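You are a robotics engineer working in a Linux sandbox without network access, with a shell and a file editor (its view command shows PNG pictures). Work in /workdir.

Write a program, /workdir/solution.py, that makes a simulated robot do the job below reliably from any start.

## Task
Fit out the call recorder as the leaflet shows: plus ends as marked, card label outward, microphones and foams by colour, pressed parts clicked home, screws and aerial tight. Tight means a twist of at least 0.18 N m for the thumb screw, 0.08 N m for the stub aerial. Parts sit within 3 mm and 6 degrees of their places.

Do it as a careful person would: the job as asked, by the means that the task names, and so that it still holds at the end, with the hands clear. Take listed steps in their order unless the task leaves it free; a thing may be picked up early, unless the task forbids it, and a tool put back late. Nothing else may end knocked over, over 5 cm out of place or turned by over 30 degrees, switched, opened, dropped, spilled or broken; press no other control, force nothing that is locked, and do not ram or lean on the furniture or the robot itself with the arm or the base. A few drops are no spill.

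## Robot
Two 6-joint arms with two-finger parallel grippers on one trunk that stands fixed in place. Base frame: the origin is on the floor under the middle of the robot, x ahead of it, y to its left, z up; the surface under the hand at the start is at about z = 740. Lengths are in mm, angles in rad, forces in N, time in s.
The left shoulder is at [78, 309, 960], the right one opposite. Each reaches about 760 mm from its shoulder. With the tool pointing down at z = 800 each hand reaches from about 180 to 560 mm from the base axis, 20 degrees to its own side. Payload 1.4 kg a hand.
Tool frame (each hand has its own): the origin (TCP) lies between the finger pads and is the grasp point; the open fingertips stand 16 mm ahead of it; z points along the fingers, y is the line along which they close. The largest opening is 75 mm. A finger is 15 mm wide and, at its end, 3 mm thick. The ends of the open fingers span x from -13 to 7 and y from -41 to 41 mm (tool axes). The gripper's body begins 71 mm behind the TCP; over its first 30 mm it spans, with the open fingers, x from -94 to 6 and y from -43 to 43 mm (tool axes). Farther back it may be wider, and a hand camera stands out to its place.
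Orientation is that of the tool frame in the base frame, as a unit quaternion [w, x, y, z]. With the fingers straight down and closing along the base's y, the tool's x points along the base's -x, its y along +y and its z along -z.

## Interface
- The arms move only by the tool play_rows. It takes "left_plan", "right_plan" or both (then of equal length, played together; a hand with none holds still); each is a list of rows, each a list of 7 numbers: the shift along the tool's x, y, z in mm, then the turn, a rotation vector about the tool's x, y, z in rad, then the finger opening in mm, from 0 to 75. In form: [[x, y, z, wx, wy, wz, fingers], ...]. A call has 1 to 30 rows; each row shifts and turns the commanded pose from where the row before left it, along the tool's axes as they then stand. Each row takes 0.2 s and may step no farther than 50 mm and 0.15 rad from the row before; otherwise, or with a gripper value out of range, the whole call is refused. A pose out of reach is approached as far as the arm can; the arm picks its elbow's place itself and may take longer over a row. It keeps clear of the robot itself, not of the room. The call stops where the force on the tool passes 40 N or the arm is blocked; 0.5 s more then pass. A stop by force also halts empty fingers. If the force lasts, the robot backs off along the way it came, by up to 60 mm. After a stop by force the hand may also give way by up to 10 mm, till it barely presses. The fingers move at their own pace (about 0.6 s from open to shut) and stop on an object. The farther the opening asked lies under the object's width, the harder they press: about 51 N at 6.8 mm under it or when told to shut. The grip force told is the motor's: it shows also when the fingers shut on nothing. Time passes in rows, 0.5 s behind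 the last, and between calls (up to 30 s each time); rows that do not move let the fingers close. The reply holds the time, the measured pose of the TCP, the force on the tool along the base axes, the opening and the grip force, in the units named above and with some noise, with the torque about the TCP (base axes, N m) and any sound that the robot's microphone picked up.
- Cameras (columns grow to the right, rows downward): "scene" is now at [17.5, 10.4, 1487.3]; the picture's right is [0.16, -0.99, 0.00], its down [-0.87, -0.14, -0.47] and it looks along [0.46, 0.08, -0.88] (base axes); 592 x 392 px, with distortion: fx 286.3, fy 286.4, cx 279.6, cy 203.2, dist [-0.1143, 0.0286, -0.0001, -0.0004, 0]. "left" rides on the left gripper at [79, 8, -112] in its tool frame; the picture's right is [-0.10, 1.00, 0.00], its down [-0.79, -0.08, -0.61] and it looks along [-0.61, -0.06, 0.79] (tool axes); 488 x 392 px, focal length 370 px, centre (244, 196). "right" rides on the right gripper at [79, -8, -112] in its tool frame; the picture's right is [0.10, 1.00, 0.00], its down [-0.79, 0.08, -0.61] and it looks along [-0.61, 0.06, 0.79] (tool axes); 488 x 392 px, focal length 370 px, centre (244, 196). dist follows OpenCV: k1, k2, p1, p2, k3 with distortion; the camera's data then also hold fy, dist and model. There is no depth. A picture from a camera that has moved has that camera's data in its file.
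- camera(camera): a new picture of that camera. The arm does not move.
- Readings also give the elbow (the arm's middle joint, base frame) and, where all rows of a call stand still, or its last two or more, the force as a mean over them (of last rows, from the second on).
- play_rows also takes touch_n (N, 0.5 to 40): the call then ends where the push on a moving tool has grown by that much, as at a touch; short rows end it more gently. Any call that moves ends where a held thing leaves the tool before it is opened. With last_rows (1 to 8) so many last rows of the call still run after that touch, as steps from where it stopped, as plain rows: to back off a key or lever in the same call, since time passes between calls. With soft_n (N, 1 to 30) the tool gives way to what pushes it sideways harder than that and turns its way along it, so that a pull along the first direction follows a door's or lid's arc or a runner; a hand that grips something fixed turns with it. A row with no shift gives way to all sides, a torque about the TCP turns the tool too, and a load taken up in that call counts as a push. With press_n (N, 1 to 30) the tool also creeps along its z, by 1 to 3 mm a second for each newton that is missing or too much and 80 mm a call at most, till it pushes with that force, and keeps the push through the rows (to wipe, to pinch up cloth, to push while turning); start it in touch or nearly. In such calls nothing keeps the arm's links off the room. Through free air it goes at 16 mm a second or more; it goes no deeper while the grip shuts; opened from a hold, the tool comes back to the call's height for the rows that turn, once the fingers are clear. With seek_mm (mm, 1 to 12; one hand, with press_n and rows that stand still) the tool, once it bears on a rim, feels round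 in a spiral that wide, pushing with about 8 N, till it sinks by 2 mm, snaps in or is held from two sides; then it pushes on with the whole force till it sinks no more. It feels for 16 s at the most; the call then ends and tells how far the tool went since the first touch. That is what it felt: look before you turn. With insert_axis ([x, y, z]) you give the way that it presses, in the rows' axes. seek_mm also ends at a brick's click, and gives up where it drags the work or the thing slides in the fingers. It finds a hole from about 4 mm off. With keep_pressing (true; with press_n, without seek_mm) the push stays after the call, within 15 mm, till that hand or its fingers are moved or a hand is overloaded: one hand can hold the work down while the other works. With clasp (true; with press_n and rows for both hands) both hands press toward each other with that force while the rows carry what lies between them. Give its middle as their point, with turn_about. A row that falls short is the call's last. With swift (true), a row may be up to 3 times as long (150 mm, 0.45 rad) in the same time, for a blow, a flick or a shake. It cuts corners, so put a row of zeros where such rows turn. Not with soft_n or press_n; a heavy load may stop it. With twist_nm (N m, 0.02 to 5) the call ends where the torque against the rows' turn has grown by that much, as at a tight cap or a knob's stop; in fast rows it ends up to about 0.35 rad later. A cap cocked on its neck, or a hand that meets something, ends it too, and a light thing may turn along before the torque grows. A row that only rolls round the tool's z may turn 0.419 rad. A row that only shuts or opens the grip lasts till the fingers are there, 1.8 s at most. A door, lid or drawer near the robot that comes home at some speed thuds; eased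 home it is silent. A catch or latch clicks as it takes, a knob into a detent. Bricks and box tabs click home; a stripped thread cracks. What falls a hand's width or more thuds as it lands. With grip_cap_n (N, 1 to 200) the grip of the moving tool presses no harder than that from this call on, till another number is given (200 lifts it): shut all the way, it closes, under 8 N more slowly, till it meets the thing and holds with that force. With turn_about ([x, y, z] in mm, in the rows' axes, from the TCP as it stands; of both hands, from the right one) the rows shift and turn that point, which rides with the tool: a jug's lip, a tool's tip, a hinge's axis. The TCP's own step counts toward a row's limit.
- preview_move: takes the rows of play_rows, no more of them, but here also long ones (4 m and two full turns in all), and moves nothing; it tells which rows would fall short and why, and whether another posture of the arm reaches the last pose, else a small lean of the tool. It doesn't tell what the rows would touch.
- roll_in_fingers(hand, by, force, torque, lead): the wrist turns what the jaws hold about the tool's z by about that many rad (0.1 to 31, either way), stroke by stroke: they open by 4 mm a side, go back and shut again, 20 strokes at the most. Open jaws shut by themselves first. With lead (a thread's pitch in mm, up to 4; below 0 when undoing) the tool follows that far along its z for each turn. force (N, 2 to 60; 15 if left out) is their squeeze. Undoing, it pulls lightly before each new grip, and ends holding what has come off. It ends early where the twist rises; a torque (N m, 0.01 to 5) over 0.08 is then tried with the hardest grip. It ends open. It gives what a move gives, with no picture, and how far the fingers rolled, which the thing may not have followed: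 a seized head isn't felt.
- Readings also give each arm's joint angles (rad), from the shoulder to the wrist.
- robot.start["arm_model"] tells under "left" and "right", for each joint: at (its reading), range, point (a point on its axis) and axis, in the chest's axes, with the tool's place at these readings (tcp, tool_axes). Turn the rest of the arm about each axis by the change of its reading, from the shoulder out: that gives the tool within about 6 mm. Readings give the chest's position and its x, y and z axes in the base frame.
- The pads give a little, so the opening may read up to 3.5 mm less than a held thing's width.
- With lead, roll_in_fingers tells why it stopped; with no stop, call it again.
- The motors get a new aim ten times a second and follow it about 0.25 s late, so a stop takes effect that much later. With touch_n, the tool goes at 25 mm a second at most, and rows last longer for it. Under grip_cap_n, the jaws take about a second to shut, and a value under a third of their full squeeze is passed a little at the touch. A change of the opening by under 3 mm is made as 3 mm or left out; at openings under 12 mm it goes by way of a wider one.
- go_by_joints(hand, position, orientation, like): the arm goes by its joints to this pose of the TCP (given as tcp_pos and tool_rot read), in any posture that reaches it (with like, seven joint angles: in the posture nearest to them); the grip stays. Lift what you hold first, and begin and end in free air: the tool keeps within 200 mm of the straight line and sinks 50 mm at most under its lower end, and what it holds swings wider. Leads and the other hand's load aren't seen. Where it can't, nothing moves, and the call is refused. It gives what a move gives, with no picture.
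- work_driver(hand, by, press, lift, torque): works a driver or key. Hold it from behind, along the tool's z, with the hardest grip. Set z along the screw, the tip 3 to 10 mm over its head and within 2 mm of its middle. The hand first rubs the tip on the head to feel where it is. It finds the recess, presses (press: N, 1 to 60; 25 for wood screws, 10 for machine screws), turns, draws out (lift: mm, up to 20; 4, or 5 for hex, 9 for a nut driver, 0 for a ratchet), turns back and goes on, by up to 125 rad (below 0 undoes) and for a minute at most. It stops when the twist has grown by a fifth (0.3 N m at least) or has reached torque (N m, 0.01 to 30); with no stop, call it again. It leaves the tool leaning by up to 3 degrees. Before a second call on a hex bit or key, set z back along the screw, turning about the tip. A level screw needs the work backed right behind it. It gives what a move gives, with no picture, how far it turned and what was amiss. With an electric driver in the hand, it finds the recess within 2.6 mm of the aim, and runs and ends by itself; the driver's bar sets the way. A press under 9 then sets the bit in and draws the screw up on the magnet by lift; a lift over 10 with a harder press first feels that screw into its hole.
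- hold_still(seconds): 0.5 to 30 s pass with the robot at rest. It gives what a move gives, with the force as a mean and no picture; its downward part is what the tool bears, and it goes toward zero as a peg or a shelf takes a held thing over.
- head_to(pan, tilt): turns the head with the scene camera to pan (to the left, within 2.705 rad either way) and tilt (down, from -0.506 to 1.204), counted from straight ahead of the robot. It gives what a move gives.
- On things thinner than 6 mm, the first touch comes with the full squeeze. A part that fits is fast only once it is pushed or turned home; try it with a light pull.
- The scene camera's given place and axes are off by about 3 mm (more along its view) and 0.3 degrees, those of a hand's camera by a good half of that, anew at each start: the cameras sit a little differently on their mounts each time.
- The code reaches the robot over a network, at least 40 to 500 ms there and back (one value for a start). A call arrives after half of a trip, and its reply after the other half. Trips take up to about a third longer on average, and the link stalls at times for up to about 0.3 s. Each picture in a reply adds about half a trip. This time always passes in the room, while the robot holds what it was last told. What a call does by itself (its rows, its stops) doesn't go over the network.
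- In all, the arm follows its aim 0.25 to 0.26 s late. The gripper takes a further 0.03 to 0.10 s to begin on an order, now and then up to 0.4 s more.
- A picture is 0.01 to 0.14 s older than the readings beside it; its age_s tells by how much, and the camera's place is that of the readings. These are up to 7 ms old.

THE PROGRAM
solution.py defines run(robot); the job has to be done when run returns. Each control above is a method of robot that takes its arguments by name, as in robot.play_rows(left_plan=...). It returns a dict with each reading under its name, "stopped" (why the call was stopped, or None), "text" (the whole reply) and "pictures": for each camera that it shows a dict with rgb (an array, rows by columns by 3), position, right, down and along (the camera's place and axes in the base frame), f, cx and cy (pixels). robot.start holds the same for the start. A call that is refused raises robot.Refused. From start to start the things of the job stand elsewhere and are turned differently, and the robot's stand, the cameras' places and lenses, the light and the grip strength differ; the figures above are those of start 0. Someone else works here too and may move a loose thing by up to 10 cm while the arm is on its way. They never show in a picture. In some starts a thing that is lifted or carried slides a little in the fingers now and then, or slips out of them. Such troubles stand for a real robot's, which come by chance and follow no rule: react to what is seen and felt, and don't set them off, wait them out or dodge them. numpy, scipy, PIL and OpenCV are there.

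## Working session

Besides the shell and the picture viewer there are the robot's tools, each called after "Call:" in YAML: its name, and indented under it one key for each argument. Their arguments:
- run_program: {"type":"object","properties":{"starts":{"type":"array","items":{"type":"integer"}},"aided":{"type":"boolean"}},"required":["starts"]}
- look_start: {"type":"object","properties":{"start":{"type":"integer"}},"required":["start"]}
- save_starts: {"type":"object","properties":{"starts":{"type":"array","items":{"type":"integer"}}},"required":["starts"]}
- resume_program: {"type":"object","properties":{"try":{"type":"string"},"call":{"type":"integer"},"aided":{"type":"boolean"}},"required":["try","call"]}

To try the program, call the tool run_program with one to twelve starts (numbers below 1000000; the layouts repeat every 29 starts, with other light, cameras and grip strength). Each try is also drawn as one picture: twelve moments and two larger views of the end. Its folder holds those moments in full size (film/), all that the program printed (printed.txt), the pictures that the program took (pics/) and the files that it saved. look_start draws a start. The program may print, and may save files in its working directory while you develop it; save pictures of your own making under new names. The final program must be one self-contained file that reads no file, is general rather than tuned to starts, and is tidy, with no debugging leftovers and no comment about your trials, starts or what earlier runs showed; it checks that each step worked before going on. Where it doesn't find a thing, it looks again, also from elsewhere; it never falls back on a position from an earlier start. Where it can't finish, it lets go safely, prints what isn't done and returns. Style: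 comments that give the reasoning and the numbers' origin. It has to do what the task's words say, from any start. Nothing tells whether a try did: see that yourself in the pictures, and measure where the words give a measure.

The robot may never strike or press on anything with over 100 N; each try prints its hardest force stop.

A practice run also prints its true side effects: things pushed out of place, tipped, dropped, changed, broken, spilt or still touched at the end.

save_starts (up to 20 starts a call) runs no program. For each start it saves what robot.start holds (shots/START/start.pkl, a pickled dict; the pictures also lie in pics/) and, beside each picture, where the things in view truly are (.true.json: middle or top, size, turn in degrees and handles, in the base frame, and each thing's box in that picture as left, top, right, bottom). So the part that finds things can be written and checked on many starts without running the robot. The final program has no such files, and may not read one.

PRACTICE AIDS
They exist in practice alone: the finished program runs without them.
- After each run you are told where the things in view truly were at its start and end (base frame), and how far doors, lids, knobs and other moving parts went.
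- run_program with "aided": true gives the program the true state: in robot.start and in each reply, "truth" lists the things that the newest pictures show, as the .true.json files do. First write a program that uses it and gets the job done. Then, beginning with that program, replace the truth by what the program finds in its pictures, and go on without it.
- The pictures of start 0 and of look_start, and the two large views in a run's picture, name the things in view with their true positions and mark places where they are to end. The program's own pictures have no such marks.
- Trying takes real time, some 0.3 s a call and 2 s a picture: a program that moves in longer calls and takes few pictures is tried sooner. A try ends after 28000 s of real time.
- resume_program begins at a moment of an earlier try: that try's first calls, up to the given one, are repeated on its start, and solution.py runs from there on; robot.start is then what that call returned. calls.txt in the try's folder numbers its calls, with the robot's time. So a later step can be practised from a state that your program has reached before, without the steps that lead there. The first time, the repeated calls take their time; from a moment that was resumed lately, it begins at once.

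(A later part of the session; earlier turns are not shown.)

```bash
cd /workdir/dev; cat p8_job.py
```

```text
from p7_hands import *

# --------------------------------------------------------------------- job
SQUEEZE = 25.0      # N. At this grip the pads slip on a screw's head at about 0.4 N m, so no thread is stripped.


class Place:
    """Where a part goes on its host. It first meets the host `entry` mm over that place,
    finds its way in from `capture` mm aside, and then rests `loose` mm over it till it
    is pushed (with `push` N at most) or turned (to `torque` N m)."""

    def __init__(self, name, parts, host, local, entry, capture, loose, push=0.0, clicks=False, torque=0.0):
        self.name, self.parts, self.host, self.local = name, parts, host, local
        self.entry, self.capture, self.loose = entry, capture, loose
        self.push, self.clicks, self.torque = push, clicks, torque
        self.kind, self.part = parts[0].kind, None      # part: the one that is fitted here
        self.lead = self.kind.middle if self.kind is CELL else np.zeros(3)      # the point that is aimed
        self.misses = 0         # how often the held part has not gone in
        self.felt = 0           # how well the hand has felt it go home; 2 is enough

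    @property
    def pose(self):
        return self.host.pose @ self.local

    def goals(self):
        """Both ends of the drier are alike."""
        flips = (0, np.pi) if self.kind is DRIER else (0,)
        return [self.pose @ about(self.kind.middle, np.r_[0, 0, 0, a, 0, 0]) for a in flips]

    def miss(self, part):
        """How far a part is from here sideways and upward, and by what angle."""
        way = part.centre - apply(self.pose, self.kind.middle)
        if self.kind.turns:
            return norm(way[:2]), way[2], norm(gap(self.pose, part.pose)[3:])
        return norm(way[:2]), way[2], min(np.arccos(np.clip(goal[:3, 2] @ part.pose[:3, 2], -1, 1)) for goal in self.goals())

    def holds(self, part):
        """Whether a part rests in the mouth of this place."""
        aside, high, angle = self.miss(part)
        if self.kind.big:
            return aside < 4 and high < self.loose + 2 and angle < 0.04
        return aside < 6 + 10 * angle and -6 < high < self.loose + 5 and angle < 0.25


class Job(Hands):
    """Fits out the recorder."""

    def __init__(self, robot):
        super().__init__(robot)
        w = self.world
        # In the leaflet's order. A push fit takes 25 N at most.
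        self.places = [Place("cell", w.cells, w.case, shift(*xy, 22) @ turn(HALF * Y) @ shift(-CELL.middle), 18, 2, 8, 32, True)
                       for xy in CRADLES]
        self.places += [Place("card", [w.card], w.case, shift(*SLOT, FLOOR), 14, 0.8, 1.5, 32, True),
                        Place("drier", [w.drier], w.case, shift(*RING, FLOOR), 9, 1.2, 0, 8),
                        Place("lid", [w.lid], w.case, shift(0, BOSSES[0][1], RIM - 6), 6, 1.2, 0, 12)]
        self.places += [Place("thumb screw", w.screws, w.lid, shift(x, 0, 0), 23, 1.6, 5.7, torque=0.18) for x, _ in BOSSES]
        self.places += [Place("aerial", [w.aerial], w.case, shift(*STUD, DECK), 9, 1.4, 3, torque=0.08)]
        self.places += [Place(c + " microphone", [w.microphones[c]], w.case, shift(*xy, DECK - 12), 12, 1.8, 2, 32, True)
                        for c, xy in SOCKETS.items()]
        self.places += [Place(c + " foam", [w.foams[c]], w.case, shift(*xy, 70.5), 23, 2.2, 1.5, 32, True) for c, xy in SOCKETS.items()]

    # ---------------------------------------------------------- planning
    def puts(self, part, goals, keys):
        """Of the (arm, grip) in `keys`, those that can put a part at a goal, with their costs."""
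        obstacles, out = self.planner.obstacles([part]), {}
        for arm, grip in keys:
            costs = [s.cost for goal in goals for s in self.planner.stances(arm, part, goal, grip, obstacles, placing=True)]
            if costs:
                out[arm, grip] = min(costs)
        return out

    def direct(self, part, place, takes):
        """(cost, stance) of the best way to take a part and fit it in one go, or None."""
        puts = self.puts(part, place.goals(), [key for key in takes if key[1].fits])
        return min(((takes[key].cost + cost, takes[key]) for key, cost in puts.items()), key=lambda t: t[0], default=None)

    def stops(self, part, tilts, avoid=()):
        """Poses on the table, at these tilts, where a part may be laid down for a while; best first, with their costs."""
        world, kind = self.world, part.kind
        obstacles, reach = self.planner.obstacles([part], extra=avoid), min(kind.size, 60)
        spots = np.mgrid[280:580:40, -440:441:40, TABLE:TABLE + 1].reshape(3, -1).T
        room = obstacles.distances(np.c_[spots + 12 * Z, np.full(len(spots), reach)], far=60, table=False)
        room = np.minimum(room, world.inside(spots) - reach - 40)       # round things may roll
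        far = np.max([np.linalg.norm((spots - arm.foot[:3, 3])[:, :2], axis=1) for arm in world.arms], 0)
        cost = np.maximum(far - 480, 0) / 60 + 30 / np.maximum(room, 1)
        for k, tilt in itertools.product([k for k in np.argsort(cost) if room[k] > 12], tilts):
            lying = turn(tilt * Y) @ shift(-kind.middle)
            lying[2, 3] -= apply(lying, kind.mesh.points)[:, 2].min()
            for yaw in np.arange(8) * np.pi / 4 if tilt or kind.turns else [0]:
                pose = shift(spots[k]) @ turn(yaw * Z) @ lying
                balls = moved(pose, kind.balls)
                if not kind.big or min(obstacles.clearance(balls, table=False), world.inside(balls).min() - 20) > 15:
                    yield cost[k], pose

    def relay(self, part, takes, place=None, avoid=()):
        """Lays a part down elsewhere, if can be where it can then be taken straight to its place."""
        planner, obstacles = self.planner, self.planner.obstacles([part])
        ends = self.puts(part, place.goals(), [(a, g) for a in self.world.arms for g in GRIPS[part.kind] if g.fits]) if place else {}
        starts, finals, options = sorted(takes, key=lambda key: takes[key].cost), sorted(ends, key=ends.get), []
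        tilts = {part.kind.tilts[0], min(part.kind.tilts, key=lambda tilt: abs(np.cos(tilt) - part.pose[2, 2]))}
        for cost, pose in itertools.islice(self.stops(part, tilts, avoid), 300):
            puts = ((takes[a, g], s) for a, g in starts[:20] for s in planner.stances(a, part, pose, g, obstacles, placing=True))
            for take, put in itertools.islice(puts, 1):
                onward = (s.cost + ends[a, g] for a, g in finals for s in planner.stances(a, part, pose, g, obstacles)[:1])
                options.append((cost + take.cost + put.cost + min(itertools.islice(onward, 4), default=100 * bool(place)), take, pose))
            if sum(o[0] < 100 for o in options) > 12 or len(options) > 80:
                break
        if not options:
            return self.drag(part)
        _, stance, pose = min(options, key=lambda o: o[0])
        log("relay", part.name, stance.arm.name, round(_, 1), pose[:3, 3], pose[:3, 2])
        self.lift(self.take(part, stance))
        self.set_down(stance.arm, pose)

    def put_aside(self, arm):
        """Lays down whatever a hand holds: as it rests, or else aslant, so that it tips over the last bit."""
        body = self.world.held(arm)
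        for tilt in body.kind.tilts + ([-0.15, 0.15] if body.kind.big else [1.2, 1.9, 0.8, 2.3, 0.4, 2.7]):
            for _, pose in itertools.islice(self.stops(body, [tilt]), 300):
                if self.placing(arm, [pose]):
                    return self.set_down(arm, pose)
        raise Trouble(f"there is nowhere to put the {body.name}")

    def fetch(self, parts, place):
        """Takes one of these parts in a grip that will fit it, or brings one nearer to that."""
        takes = {p: self.planner.takes(p) for p in parts}
        plans = [(*plan, p) for p in parts for plan in [self.direct(p, place, takes[p])] if plan]
        if plans:
            cost, stance, part = min(plans, key=lambda plan: plan[0])
            log("=====", place.name, part.name, stance.arm.name, round(cost, 1), stance.tool[:3, 2], truth_line(part))
            place.misses = place.felt = 0
            return self.lift(self.take(part, stance))
        part = max(parts, key=lambda p: len(takes[p]))
        if part is self.world.card:
            return self.place_case()
        return self.relay(part, takes[part], place) if takes[part] else self.drag(part)

    # ------------------------------------------------------------ the case
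    def awkwardness(self, pose):
        """What speaks against working on the case at this pose: each place has to be
        in reach of an upright hand, best of the one on whose side its part lies."""
        world, cost = self.world, 0.0
        feet = np.array([arm.foot[:2, 3] for arm in world.arms])
        for place in self.places:
            if place.part is None:
                local = place.local if place.host is world.case else self.places[6].local @ place.local
                far = np.linalg.norm(apply(pose @ local, place.lead)[:2] - feet, axis=1)
                near = np.linalg.norm(np.mean([p.centre[:2] for p in place.parts], 0) - feet, axis=1).argmin()
                limit = 470 if place.torque else 490
                cost += max(far.min() - limit, 0) / 3 + np.clip(far[near] - limit, 0, 60) / 150
        return cost

    def card_cost(self, pose, takes):
        """The card can't be laid down, so with the case at this pose one of its `takes` has to fit it."""
        goal, trunk = pose @ self.places[4].local, Obstacles(TRUNK)
        return min((0.4 * (take.cost + put.cost) - 2 for (arm, grip), take in takes.items() for put in
                    self.planner.stances(arm, self.world.card, goal, grip, trunk, placing=True)), default=20 * bool(takes))

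    def place_case(self):
        """One step toward having the case within reach. Returns whether it is there."""
        world, planner, case = self.world, self.planner, self.world.case
        small = [b for b in world.known() if not b.kind.big and not b.rides(case) and b.parent is None]
        large = planner.obstacles([case] + small + [b for b in world.known() if b.rides(case)])
        corners = np.array([(x, y, 0) for x in (-115, 115) for y in (-81, 81)])
        rim = np.array([(*(a + (b - a) * t)[:2], 8, 3) for a, b in zip(corners[[0, 1, 3, 2]], corners[[1, 3, 2, 0]])
                        for t in np.arange(0, 1, 0.1)])

        def outlook(pose):
            own = Obstacles([slab((-115, 115), (-81, 81), (0, 60))])
            blocking = [b for b in small if own.clearance(moved(inv(pose) @ b.pose, b.kind.balls), table=False) < 22]
            return self.awkwardness(pose), large.clearance(moved(pose, rim), far=70, table=False), blocking

        options = []
        for x, y, yaw in np.mgrid[310:480:20, -200:201:25, 0:6.28:np.pi / 12].reshape(3, -1).T:
            pose = shift(x, y, TABLE) @ turn(yaw * Z)
            if world.inside(apply(pose, corners)).min() > 25 and self.awkwardness(pose) < 5:
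                cost, room, blocking = outlook(pose)
                if room > 14:
                    options.append((cost + 20 / room + 1.2 * len(blocking) + 1, len(options), pose, blocking))
        cards = planner.takes(world.card) if world.card.known and not world.card.fitted else {}
        staying = self.awkwardness(case.pose) + self.card_cost(case.pose, cards)
        log("case: staying", staying, "best", [round(o[0], 1) for o in sorted(options)[:3]])
        if not options or staying < min(options)[0] + 1:
            return True
        takes, best = planner.takes(case), None
        for cost, _, pose, blocking in sorted(options)[:200]:
            if best and cost > best[0] - 1.5:
                break
            cost += self.card_cost(pose, cards)
            obstacles = planner.obstacles([case] + blocking)
            for (arm, grip), take in sorted(takes.items(), key=lambda t: t[1].cost)[:12]:
                for put in planner.stances(arm, case, pose, grip, obstacles, placing=True)[:1]:
                    total = cost + 0.4 * (take.cost + put.cost)
                    if best is None or total < best[0]:
                        best = total, take, pose, blocking
        if staying < (best[0] - 1.5 if best else 8):
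            return True
        if best is None:
            self.drag(case)
            return False
        _, take, pose, blocking = best
        log("case to", pose[:2, 3], yaw_of(pose), take.arm.name, take.grip.width, take.tool[:3, 2], [b.name for b in blocking])
        if blocking:
            self.relay(blocking[0], planner.takes(blocking[0]), avoid=[(pose @ shift(0, 0, 25), np.array([125, 91, 25]), False)])
        else:
            self.lift(self.take(case, take))
            self.set_down(take.arm, pose)
        return False

    # ------------------------------------------------------------- fitting
    def seat(self, arm, place):
        """Lowers the held part into the mouth of its place. Returns the stance."""
        world, part, stance = self.world, self.world.held(arm), self.placing(arm, place.goals())
        place.misses += 1
        if stance is None:
            place.misses += 3
            raise Trouble(f"the {part.name} lies badly in the hand")
        spin = inv(place.pose) @ stance.tool @ part.local       # how the part will be turned in its place
        lead, hosts = apply(inv(spin), place.lead), [world.case] + [place.host] * (place.host is not world.case)

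        def tool(height, aside=(0, 0)):
            return shift(*aside, height) @ place.pose @ spin @ inv(part.local)

        def over():
            return apply(part.pose, lead) - apply(place.pose, place.lead)

        # The lid comes down a little away from the deck, whose top is 12 mm over the rim.
        shy, clear = (-3 * world.case.pose[:2, 1], 12) if part is world.lid else ((0, 0), place.entry)
        self.park(world.other(arm))
        self.travel(arm, arm.solve(tool(clear + 30, shy), 0.03))
        self.look(arm, *hosts, part)
        if not (self.gripping(arm, part) and world.case.sure):
            raise Trouble(f"the {part.name} or the case is not where it was")
        self.glide(arm, tool(clear + 14, shy), 8, 0)
        self.glide(arm, tool(clear + 6, shy), 3)
        self.look(arm, *hosts, part, slid=1.5)
        log("in hand", gap(inv(self.grips[arm].pose), part.local), errs(world, [*hosts, part]))
        tip, yaw = apply(part.local, lead), 0.005 if part.kind.big else 0.02 if part.kind.turns or part.kind is CELL else 0.2
        within = (max(0.35 * place.capture, 0.4), 1.8, 0.012 if part.kind.big else 0.03, yaw)
        inside = max(place.entry - 4.5, (place.entry + place.loose) / 2)

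        # The pictures leave some doubt of where the mouth is. Each try goes for
        # the likeliest spot, and one that fails makes those round it unlikely.
        point = apply(part.pose, lead)
        A = (part.motion(point) - place.host.motion(point))[:2]
        doubt, spots = 2 * A @ world.belief.cov @ A.T + np.eye(2), square(31) * 6
        chance = np.exp(-0.5 * (spots @ np.linalg.inv(doubt) * spots).sum(1)) + 0.01
        near = np.linalg.norm(spots[:, None] - spots, axis=-1) < place.capture
        for _ in range(12):
            if part is world.lid and over()[2] > 11:
                arm.trim(tip, tool(17, shy), (1.2, 2.5, *within[2:]), 4)
                self.glide(arm, tool(8.5, shy), 3)
            aside, drift = spots[(near @ chance).argmax()], arm.arc(tip)[0][:2]
            height = min(place.entry + 4.5, 9) if part is world.lid else place.entry + 4.5
            arm.trim(tip, tool(height, aside - drift * (height - place.entry)), within, drift=drift)
            aside = over()[:2] + drift * (over()[2] - place.entry)
            for _ in range(2):
                if over()[2] > inside:
                    arm.dip(tip, over()[2] - inside + 4.5)      # on a rim, that presses with some 3 N
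            log("hop", aside, "->", over(), arm.reply[arm.name + "_force"], np.sqrt(np.diag(doubt)))
            if over()[2] < inside:
                break
            chance[np.linalg.norm(spots - aside, axis=1) < place.capture] *= 0.15
            arm.dip(tip, over()[2] - height)
        else:
            raise Trouble(f"the {part.name} did not find its way in")
        aside = (aside + over()[:2]) / 2
        self.glide(arm, tool(place.loose - 4, aside), 3)
        log("glided", over(), arm.reply[arm.name + "_force"])
        if over()[2] > place.loose + 2.5:
            self.press(arm, tip, 6)
        if over()[2] > place.loose + 3.5:
            raise Trouble(f"the {part.name} stuck {over()[2]:.0f} mm over its place")
        return stance

    def press(self, arm, tip, most):
        """Pushes straight down at `tip`, harder and harder, till there is a click."""
        start, arm.load = arm.pose, np.zeros(3)
        for force in np.linspace(0, most, 1 + int(np.ceil(most / 6)))[1:]:
            q = arm.solve(shift(0, 0, (arm.pose - start)[2, 3]) @ start, 0.02)
            q = arm.q.copy() if q is None else q
            arm.bear(tip, q, force + np.array([-4, -2, -1, 0, 0]))
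            log("bear", force, (arm.pose - start)[:3, 3], arm.reply[arm.name + "_force"], arm.reply["stopped"], self.peek(arm))
            if arm.reply["stopped"] or "snap" in arm.heard:
                break
        arm.bear(tip, arm.q.copy(), force * np.array([0.6, 0.3, 0, 0]))

    def peek(self, arm):  # DEV
        pass  # DEV

    def press_home(self, arm, place):
        """Presses the held part home. A click tells that it is; so do two full pushes, should the click go unheard."""
        self.press(arm, apply(self.world.held(arm).local, place.lead), place.push)
        place.felt += 2 if "snap" in arm.heard else 1

    def tamp(self, part, place):
        """Pushes a foam down with the fingertips on its top; in a grip it would pinch the microphone."""
        grip, obstacles = Grip(shift(0, 0, part.kind.length) @ DOWN @ shift(-FINGERTIP), 0), self.planner.obstacles([part])
        stance = min((s for arm in self.world.arms for s in self.planner.stances(arm, part, part.pose, grip, obstacles)),
                     key=lambda s: s.cost, default=None)
        if stance is None:
            raise Trouble(f"the hand can't stand over the {part.name}")
        self.hover(stance, part)
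        stance = self.follow_up(part, stance)
        arm, arm.grip, arm.heard = stance.arm, 8, ""
        self.glide(arm, stance.raised(7), 6)
        arm.trim(FINGERTIP, stance.raised(7), (1.2, 3, 0.03, 0.2), 5)
        self.glide(arm, stance.tool, 4, 0)
        self.press(arm, FINGERTIP, place.push)
        place.felt += 2 if "snap" in arm.heard else 1
        part.put(place.pose, (1, 1, 3, 0.03, 0.03, 0), place.host)
        self.draw_back(arm, part)

    def sweep(self, arm, part, pose, grip):
        """The longest run of stances, 15 degrees apart, through which a hand can turn clockwise."""
        stances = sorted(self.planner.stances(arm, part, pose, grip, self.planner.obstacles([part])),
                         key=lambda s: -arm.solve(s.tool)[5])
        breaks = [k + 1 for k, (a, b) in enumerate(zip(stances, stances[1:])) if norm(gap(a.tool, b.tool)[3:]) > 0.3]
        return max(np.split(np.array(stances, object), breaks), key=len)

    def tighten(self, part, place):
        """Turns a screw or the aerial, stroke by stroke, till it is tight. Both have a pitch of 1 mm."""
        high = np.clip(place.miss(part)[1], 0, place.loose)
        part.put(shift(0, 0, high) @ place.pose, (0.7, 0.7, 1.5, 0.02, 0.02, 0), place.host)
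        run = max((self.sweep(arm, part, part.pose, grip) for arm in self.world.arms
                   for grip in GRIPS[part.kind] if grip.pose[2, 2] < -0.99), key=len)
        if len(run) < 4:
            raise Trouble(f"there is no room to turn the {part.name}")
        arm, grip, opening = run[0].arm, run[0].grip, min(s.opening for s in run)
        first, axis = inv(place.pose) @ run[0].tool, inv(grip.pose)[:3, 3]
        self.approach(part, run[0])
        span, squeeze = (len(run) - 1) * np.pi / 12, SQUEEZE
        log("strokes of", span, arm.name, opening, truth_line(part))
        for stroke in range(int(9 * 2 * np.pi / span)):
            sunk = min(stroke * span / (2 * np.pi), high)
            start = shift(0, 0, -sunk) @ place.pose @ first
            path = [arm.solve(start @ about(axis, np.r_[0, 0, 0, 0, 0, a]), 0.02) for a in np.arange(0, span, 0.115)]
            path = [q for q in path if q is not None]
            self.go(arm, [q for q in path[::-1] if q[5] > arm.q[5]] or path[:1], 1)
            arm.trim(GRASP, arm.frames(path[0])[-1], (1.2, 2, 0.03, 0.1), 4)
            self.shut(part, run[0], squeeze)
            arm.load, arm.load_at = -3 * Z, GRASP       # a light push starts the thread
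            self.go(arm, path, 0)
            # The wrist's friction reads as about 0.05 N m.
            twist = abs(arm.reply[arm.name + "_torque"][2]) - 0.05
            log(" stroke", stroke, round(twist, 2), gap(arm.frames(path[-1])[-1], arm.pose), arm.reply[arm.name + "_force"], arm.width, self.peek(arm))
            self.relax(arm)
            arm.set_grip(opening, grip_cap_n=200)
            if twist > 1.4 * place.torque:
                place.felt, sunk = 2, min(sunk + span / (2 * np.pi), high)
                break
            if twist > 0.7 * place.torque:
                squeeze *= 1.25
        part.put(shift(0, 0, high - sunk) @ place.pose, (0.7, 0.7, 1.5, 0.02, 0.02, 0), place.host)
        self.draw_back(arm, part)

    def fit(self, arm, place):
        """Sets the held part into its place, and presses it home if the hand stands upright."""
        part, arm.heard = self.world.held(arm), ""
        stance = self.seat(arm, place)
        if place.push and not part.kind.dented and arm.pose[2, 2] < -0.95:
            self.press_home(arm, place)
        place.felt += 2 * ("snap" in arm.heard)
        self.let_go(arm, stance.opening, place.host)

    def finish(self, part, place):
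        """Brings home a part that rests in the mouth of its place."""
        if place.torque:
            return self.tighten(part, place)
        if part.kind.dented:
            return self.tamp(part, place)
        upright = [s for s in self.planner.takes(part).values() if s.tool[2, 2] < -0.95 and s.grip.fits]
        if not upright:
            raise Trouble(f"the hand can't stand over the {part.name}")
        stance = self.take(part, min(upright, key=lambda s: s.cost + 30 * s.tool[2, 2]))
        stance.arm.heard = ""
        self.press_home(stance.arm, place)
        self.let_go(stance.arm, stance.opening, place.host)

    def check(self, part, place):
        """Counts a part as fitted if it both felt and looks so. Where only the
        pictures can tell, they must have shown it, and within narrower bounds."""
        aside, high, angle = place.miss(part)
        if place.clicks or place.torque:
            home = place.felt >= 2 and aside < 6 and -6 < high < 4.5 and angle < 0.2
        else:
            home = part.sure and aside < 3 and -4 < high < 2.5 and angle < (0.025 if part.kind.big else 0.11)
        log("check", part.name, home, place.felt, part.sure, np.array([aside, high, angle]), truth_line(part), truth_line(self.world.case))
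        if home:
            part.put(part.pose if part.kind.big else place.pose, np.repeat([0.3, 0.002], 3), place.host)
            part.sure = part.fitted = True
            place.part = part

    def advance(self, place):
        """One step toward having a part fitted at this place. Returns whether it is."""
        world = self.world
        self.locate()
        arm = next((a for a in world.arms if world.held(a)), None)
        parts = [p for p in place.parts if p.known and not p.fitted]
        if not (parts and world.case.known):
            raise Trouble(f"no {place.name} or no case is to be seen")
        part = world.held(arm) if arm else next((p for p in parts if place.holds(p)), None)
        if arm and (part not in parts or (place.misses > 2 and part is not world.card)):
            self.put_aside(arm)         # a new grip may do better, but a card can't be taken off the table
        elif arm:
            self.fit(arm, place)
            self.check(part, place)
        elif part:
            self.finish(part, place)
            self.check(part, place)
        elif self.awkwardness(world.case.pose) < 8 or self.place_case():
            self.fetch(parts, place)
        return place.part is not None

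    def persist(self, step, tries):
        """Repeats a step till it tells that it is done."""
        troubled = False
        for _ in range(tries):
            try:
                if troubled:
                    self.recover()
                troubled = False
                if step():
                    return True
            except (Trouble, self.robot.Refused) as trouble:
                print("Trying again:", trouble)
                troubled = True
        return False

    def tidy(self):
        """Empties both hands and takes them out of the way."""
        self.recover()
        for arm in self.world.arms:
            if self.world.held(arm):
                self.put_aside(arm)
            self.park(arm)
        return True

    def work(self):
        self.survey()
        self.persist(lambda: self.locate() or self.place_case(), 12)
        # Each step builds on those before it, so the work ends at one that can't be done.
        for place in self.places:
            if not self.persist(lambda: self.advance(place), 24):
                break
        self.persist(self.tidy, 4)
        undone = [place.name for place in self.places if place.part is None]
        print("Not fitted: " + ", ".join(undone) if undone else "The recorder is fitted out.")
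```

Call:
run_program:
  starts: [30,45,38,34]
  aided: true

```text
start 30: the program ran to its end; ended at 2314 s after 1268 calls; force stops 0; side effects: rec foam on the floor; picture: runs/021_start30/film.png
truly, at the start (base frame, mm): recorder case middle [422.0, 4.0, 764.0], turned -72.0 degrees; drier canister middle [492.0, 211.0, 764.0], turned 74.0 degrees; recorder lid middle [683.0, 143.0, 760.0], turned 98.0 degrees; recorder cell middle [349.0, 271.0, 753.0], turned 112.0 degrees; recorder cell middle [401.0, 369.0, 753.0], turned 142.0 degrees; recorder cell middle [472.0, 404.0, 758.0], turned 110.0 degrees; recorder cell middle [613.0, -18.0, 753.0], turned 174.0 degrees; memory card middle [484.0, 351.0, 765.0], turned -88.0 degrees; thumb screw middle [435.0, -328.0, 770.0], turned -65.0 degrees; thumb screw middle [460.0, -383.0, 770.0], turned -65.0 degrees; stub aerial middle [510.0, -343.0, 804.0], turned -65.0 degrees; red microphone middle [636.0, -117.0, 750.0], turned -36.0 degrees; yellow microphone middle [598.0, -176.0, 750.0], turned 13.0 degrees; red foam windshield middle [382.0, -220.0, 790.0], turned -65.0 degrees; yellow foam windshield middle [407.0, -275.0, 790.0], turned -65.0 degrees; drilled block middle [450.0, -288.0, 759.0], turned -65.0 degrees
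truly, at the end (base frame, mm): recorder case middle [310.0, 5.0, 764.0], turned 90.0 degrees; recorder lid middle [331.0, 5.0, 782.0], turned 90.0 degrees; thumb screw middle [330.0, -97.0, 785.0], turned 77.0 degrees; thumb screw middle [331.0, 107.0, 785.0], turned 122.0 degrees; stub aerial middle [250.0, 6.0, 815.0], turned -104.0 degrees; red microphone middle [249.0, -79.0, 801.0], turned -77.0 degrees; yellow microphone middle [250.0, 91.0, 801.0], turned 87.0 degrees; yellow foam windshield middle [407.0, -275.0, 790.0], turned -65.0 degrees
t 2314 calls 1268 undone ['red foam', 'yellow foam']

start 45: the program ran to its end; ended at 3786 s after 1847 calls; force stops 1, the hardest at 40 N; side effects: none; picture: runs/021_start45/film.png
truly, at the start (base frame, mm): recorder case middle [528.0, -6.0, 764.0], turned -89.0 degrees; drier canister middle [575.0, 297.0, 764.0], turned 158.0 degrees; recorder lid middle [723.0, 128.0, 760.0], turned 99.0 degrees; recorder cell middle [387.0, -57.0, 753.0], turned -79.0 degrees; recorder cell middle [406.0, 303.0, 753.0], turned -73.0 degrees; recorder cell middle [481.0, 451.0, 753.0], turned -169.0 degrees; recorder cell middle [679.0, 298.0, 753.0], turned -150.0 degrees; memory card middle [485.0, 371.0, 765.0], turned -92.0 degrees; thumb screw middle [470.0, -310.0, 770.0], turned -92.0 degrees; thumb screw middle [382.0, -355.0, 753.0], turned -178.0 degrees; stub aerial middle [530.0, -358.0, 804.0], turned -92.0 degrees; red microphone middle [615.0, -189.0, 750.0], turned -155.0 degrees; yellow microphone middle [532.0, -253.0, 790.0], turned -92.0 degrees; red foam windshield middle [471.0, -190.0, 790.0], turned -92.0 degrees; yellow foam windshield middle [469.0, -250.0, 790.0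], turned -92.0 degrees; cell board middle [517.0, 291.0, 750.0], turned -92.0 degrees
truly, at the end (base frame, mm): recorder case middle [310.0, 114.0, 764.0], turned -90.0 degrees; recorder lid middle [289.0, 113.0, 782.0], turned -90.0 degrees; thumb screw middle [289.0, 216.0, 785.0], turned 149.0 degrees; thumb screw middle [289.0, 12.0, 785.0], turned 13.0 degrees; stub aerial middle [370.0, 114.0, 815.0], turned 0.0 degrees; red microphone middle [370.0, 199.0, 801.0], turned 166.0 degrees; yellow microphone middle [370.0, 29.0, 801.0], turned 118.0 degrees; red foam windshield middle [409.0, 153.0, 760.0], turned -20.0 degrees; yellow foam windshield middle [469.0, -250.0, 790.0], turned -92.0 degrees
t 3786 calls 1847 undone ['red foam', 'yellow foam']

start 38: the program ran to its end; ended at 2818 s after 1718 calls; force stops 0; side effects: none; picture: runs/021_start38/film.png
truly, at the start (base frame, mm): recorder case middle [372.0, 74.0, 764.0], turned -6.0 degrees; drier canister middle [408.0, 331.0, 764.0], turned 166.0 degrees; recorder lid middle [653.0, 345.0, 760.0], turned -106.0 degrees; recorder cell middle [580.0, 124.0, 753.0], turned -95.0 degrees; recorder cell middle [419.0, 251.0, 762.0], turned -138.0 degrees; recorder cell middle [728.0, 70.0, 753.0], turned 55.0 degrees; recorder cell middle [577.0, 555.0, 753.0], turned 59.0 degrees; memory card middle [444.0, 400.0, 765.0], turned -112.0 degrees; thumb screw middle [281.0, -156.0, 753.0], turned -146.0 degrees; thumb screw middle [371.0, -271.0, 753.0], turned -120.0 degrees; stub aerial middle [554.0, -265.0, 804.0], turned -87.0 degrees; red microphone middle [618.0, -99.0, 750.0], turned 19.0 degrees; yellow microphone middle [547.0, -160.0, 790.0], turned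 -87.0 degrees; red foam windshield middle [481.0, -103.0, 790.0], turned -87.0 degrees; yellow foam windshield middle [484.0, -163.0, 790.0], turned -87.0 degrees; cell board middle [446.0, 315.0, 750.0], turned -112.0 degrees
truly, at the end (base frame, mm): recorder case middle [321.0, 26.0, 764.0], turned 90.0 degrees; recorder lid middle [342.0, 26.0, 782.0], turned 90.0 degrees; thumb screw middle [353.0, 132.0, 794.0], turned -64.0 degrees; thumb screw middle [343.0, -76.0, 785.0], turned -106.0 degrees; stub aerial middle [554.0, -265.0, 804.0], turned -87.0 degrees; red microphone middle [618.0, -99.0, 750.0], turned 19.0 degrees; yellow microphone middle [547.0, -160.0, 790.0], turned -87.0 degrees; red foam windshield middle [481.0, -103.0, 790.0], turned -87.0 degrees; yellow foam windshield middle [484.0, -163.0, 790.0], turned -87.0 degrees
t 2818 calls 1718 undone ['thumb screw', 'aerial', 'red microphone', 'yellow microphone', 'red foam', 'yellow foam']

start 34: the program ran to its end; ended at 4095 s after 2552 calls; force stops 0; side effects: none; picture: runs/021_start34/film.png
truly, at the start (base frame, mm): recorder case middle [694.0, 59.0, 764.0], turned 28.0 degrees; drier canister middle [475.0, 329.0, 755.0], turned -108.0 degrees; recorder lid middle [777.0, 362.0, 760.0], turned -179.0 degrees; recorder cell middle [341.0, 329.0, 753.0], turned -57.0 degrees; recorder cell middle [395.0, 102.0, 753.0], turned -84.0 degrees; recorder cell middle [525.0, 326.0, 762.0], turned -47.0 degrees; recorder cell middle [435.0, 13.0, 753.0], turned -20.0 degrees; memory card middle [544.0, 394.0, 765.0], turned -93.0 degrees; thumb screw middle [477.0, -243.0, 770.0], turned -104.0 degrees; thumb screw middle [473.0, -362.0, 752.0],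 turned -111.0 degrees; stub aerial middle [526.0, -302.0, 804.0], turned -104.0 degrees; red microphone middle [719.0, -120.0, 750.0], turned -79.0 degrees; yellow microphone middle [669.0, -234.0, 750.0], turned -134.0 degrees; red foam windshield middle [503.0, -126.0, 790.0], turned -104.0 degrees; yellow foam windshield middle [489.0, -184.0, 790.0], turned -104.0 degrees; cell board middle [576.0, 314.0, 750.0], turned -93.0 degrees
truly, at the end (base frame, mm): recorder case middle [357.0, -71.0, 764.0], turned -88.0 degrees; recorder lid middle [336.0, -72.0, 782.0], turned -88.0 degrees; thumb screw middle [333.0, 30.0, 785.0], turned 111.0 degrees; thumb screw middle [340.0, -174.0, 785.0], turned 30.0 degrees; stub aerial middle [417.0, -69.0, 815.0], turned -21.0 degrees; red microphone middle [414.0, 16.0, 801.0], turned 179.0 degrees; yellow microphone middle [420.0, -154.0, 801.0], turned -173.0 degrees; red foam windshield middle [336.0, 111.0, 756.0], turned -61.0 degrees; yellow foam windshield middle [488.0, -184.0, 790.0], turned -104.0 degrees
t 4095 calls 2552 undone ['red foam', 'yellow foam']
```

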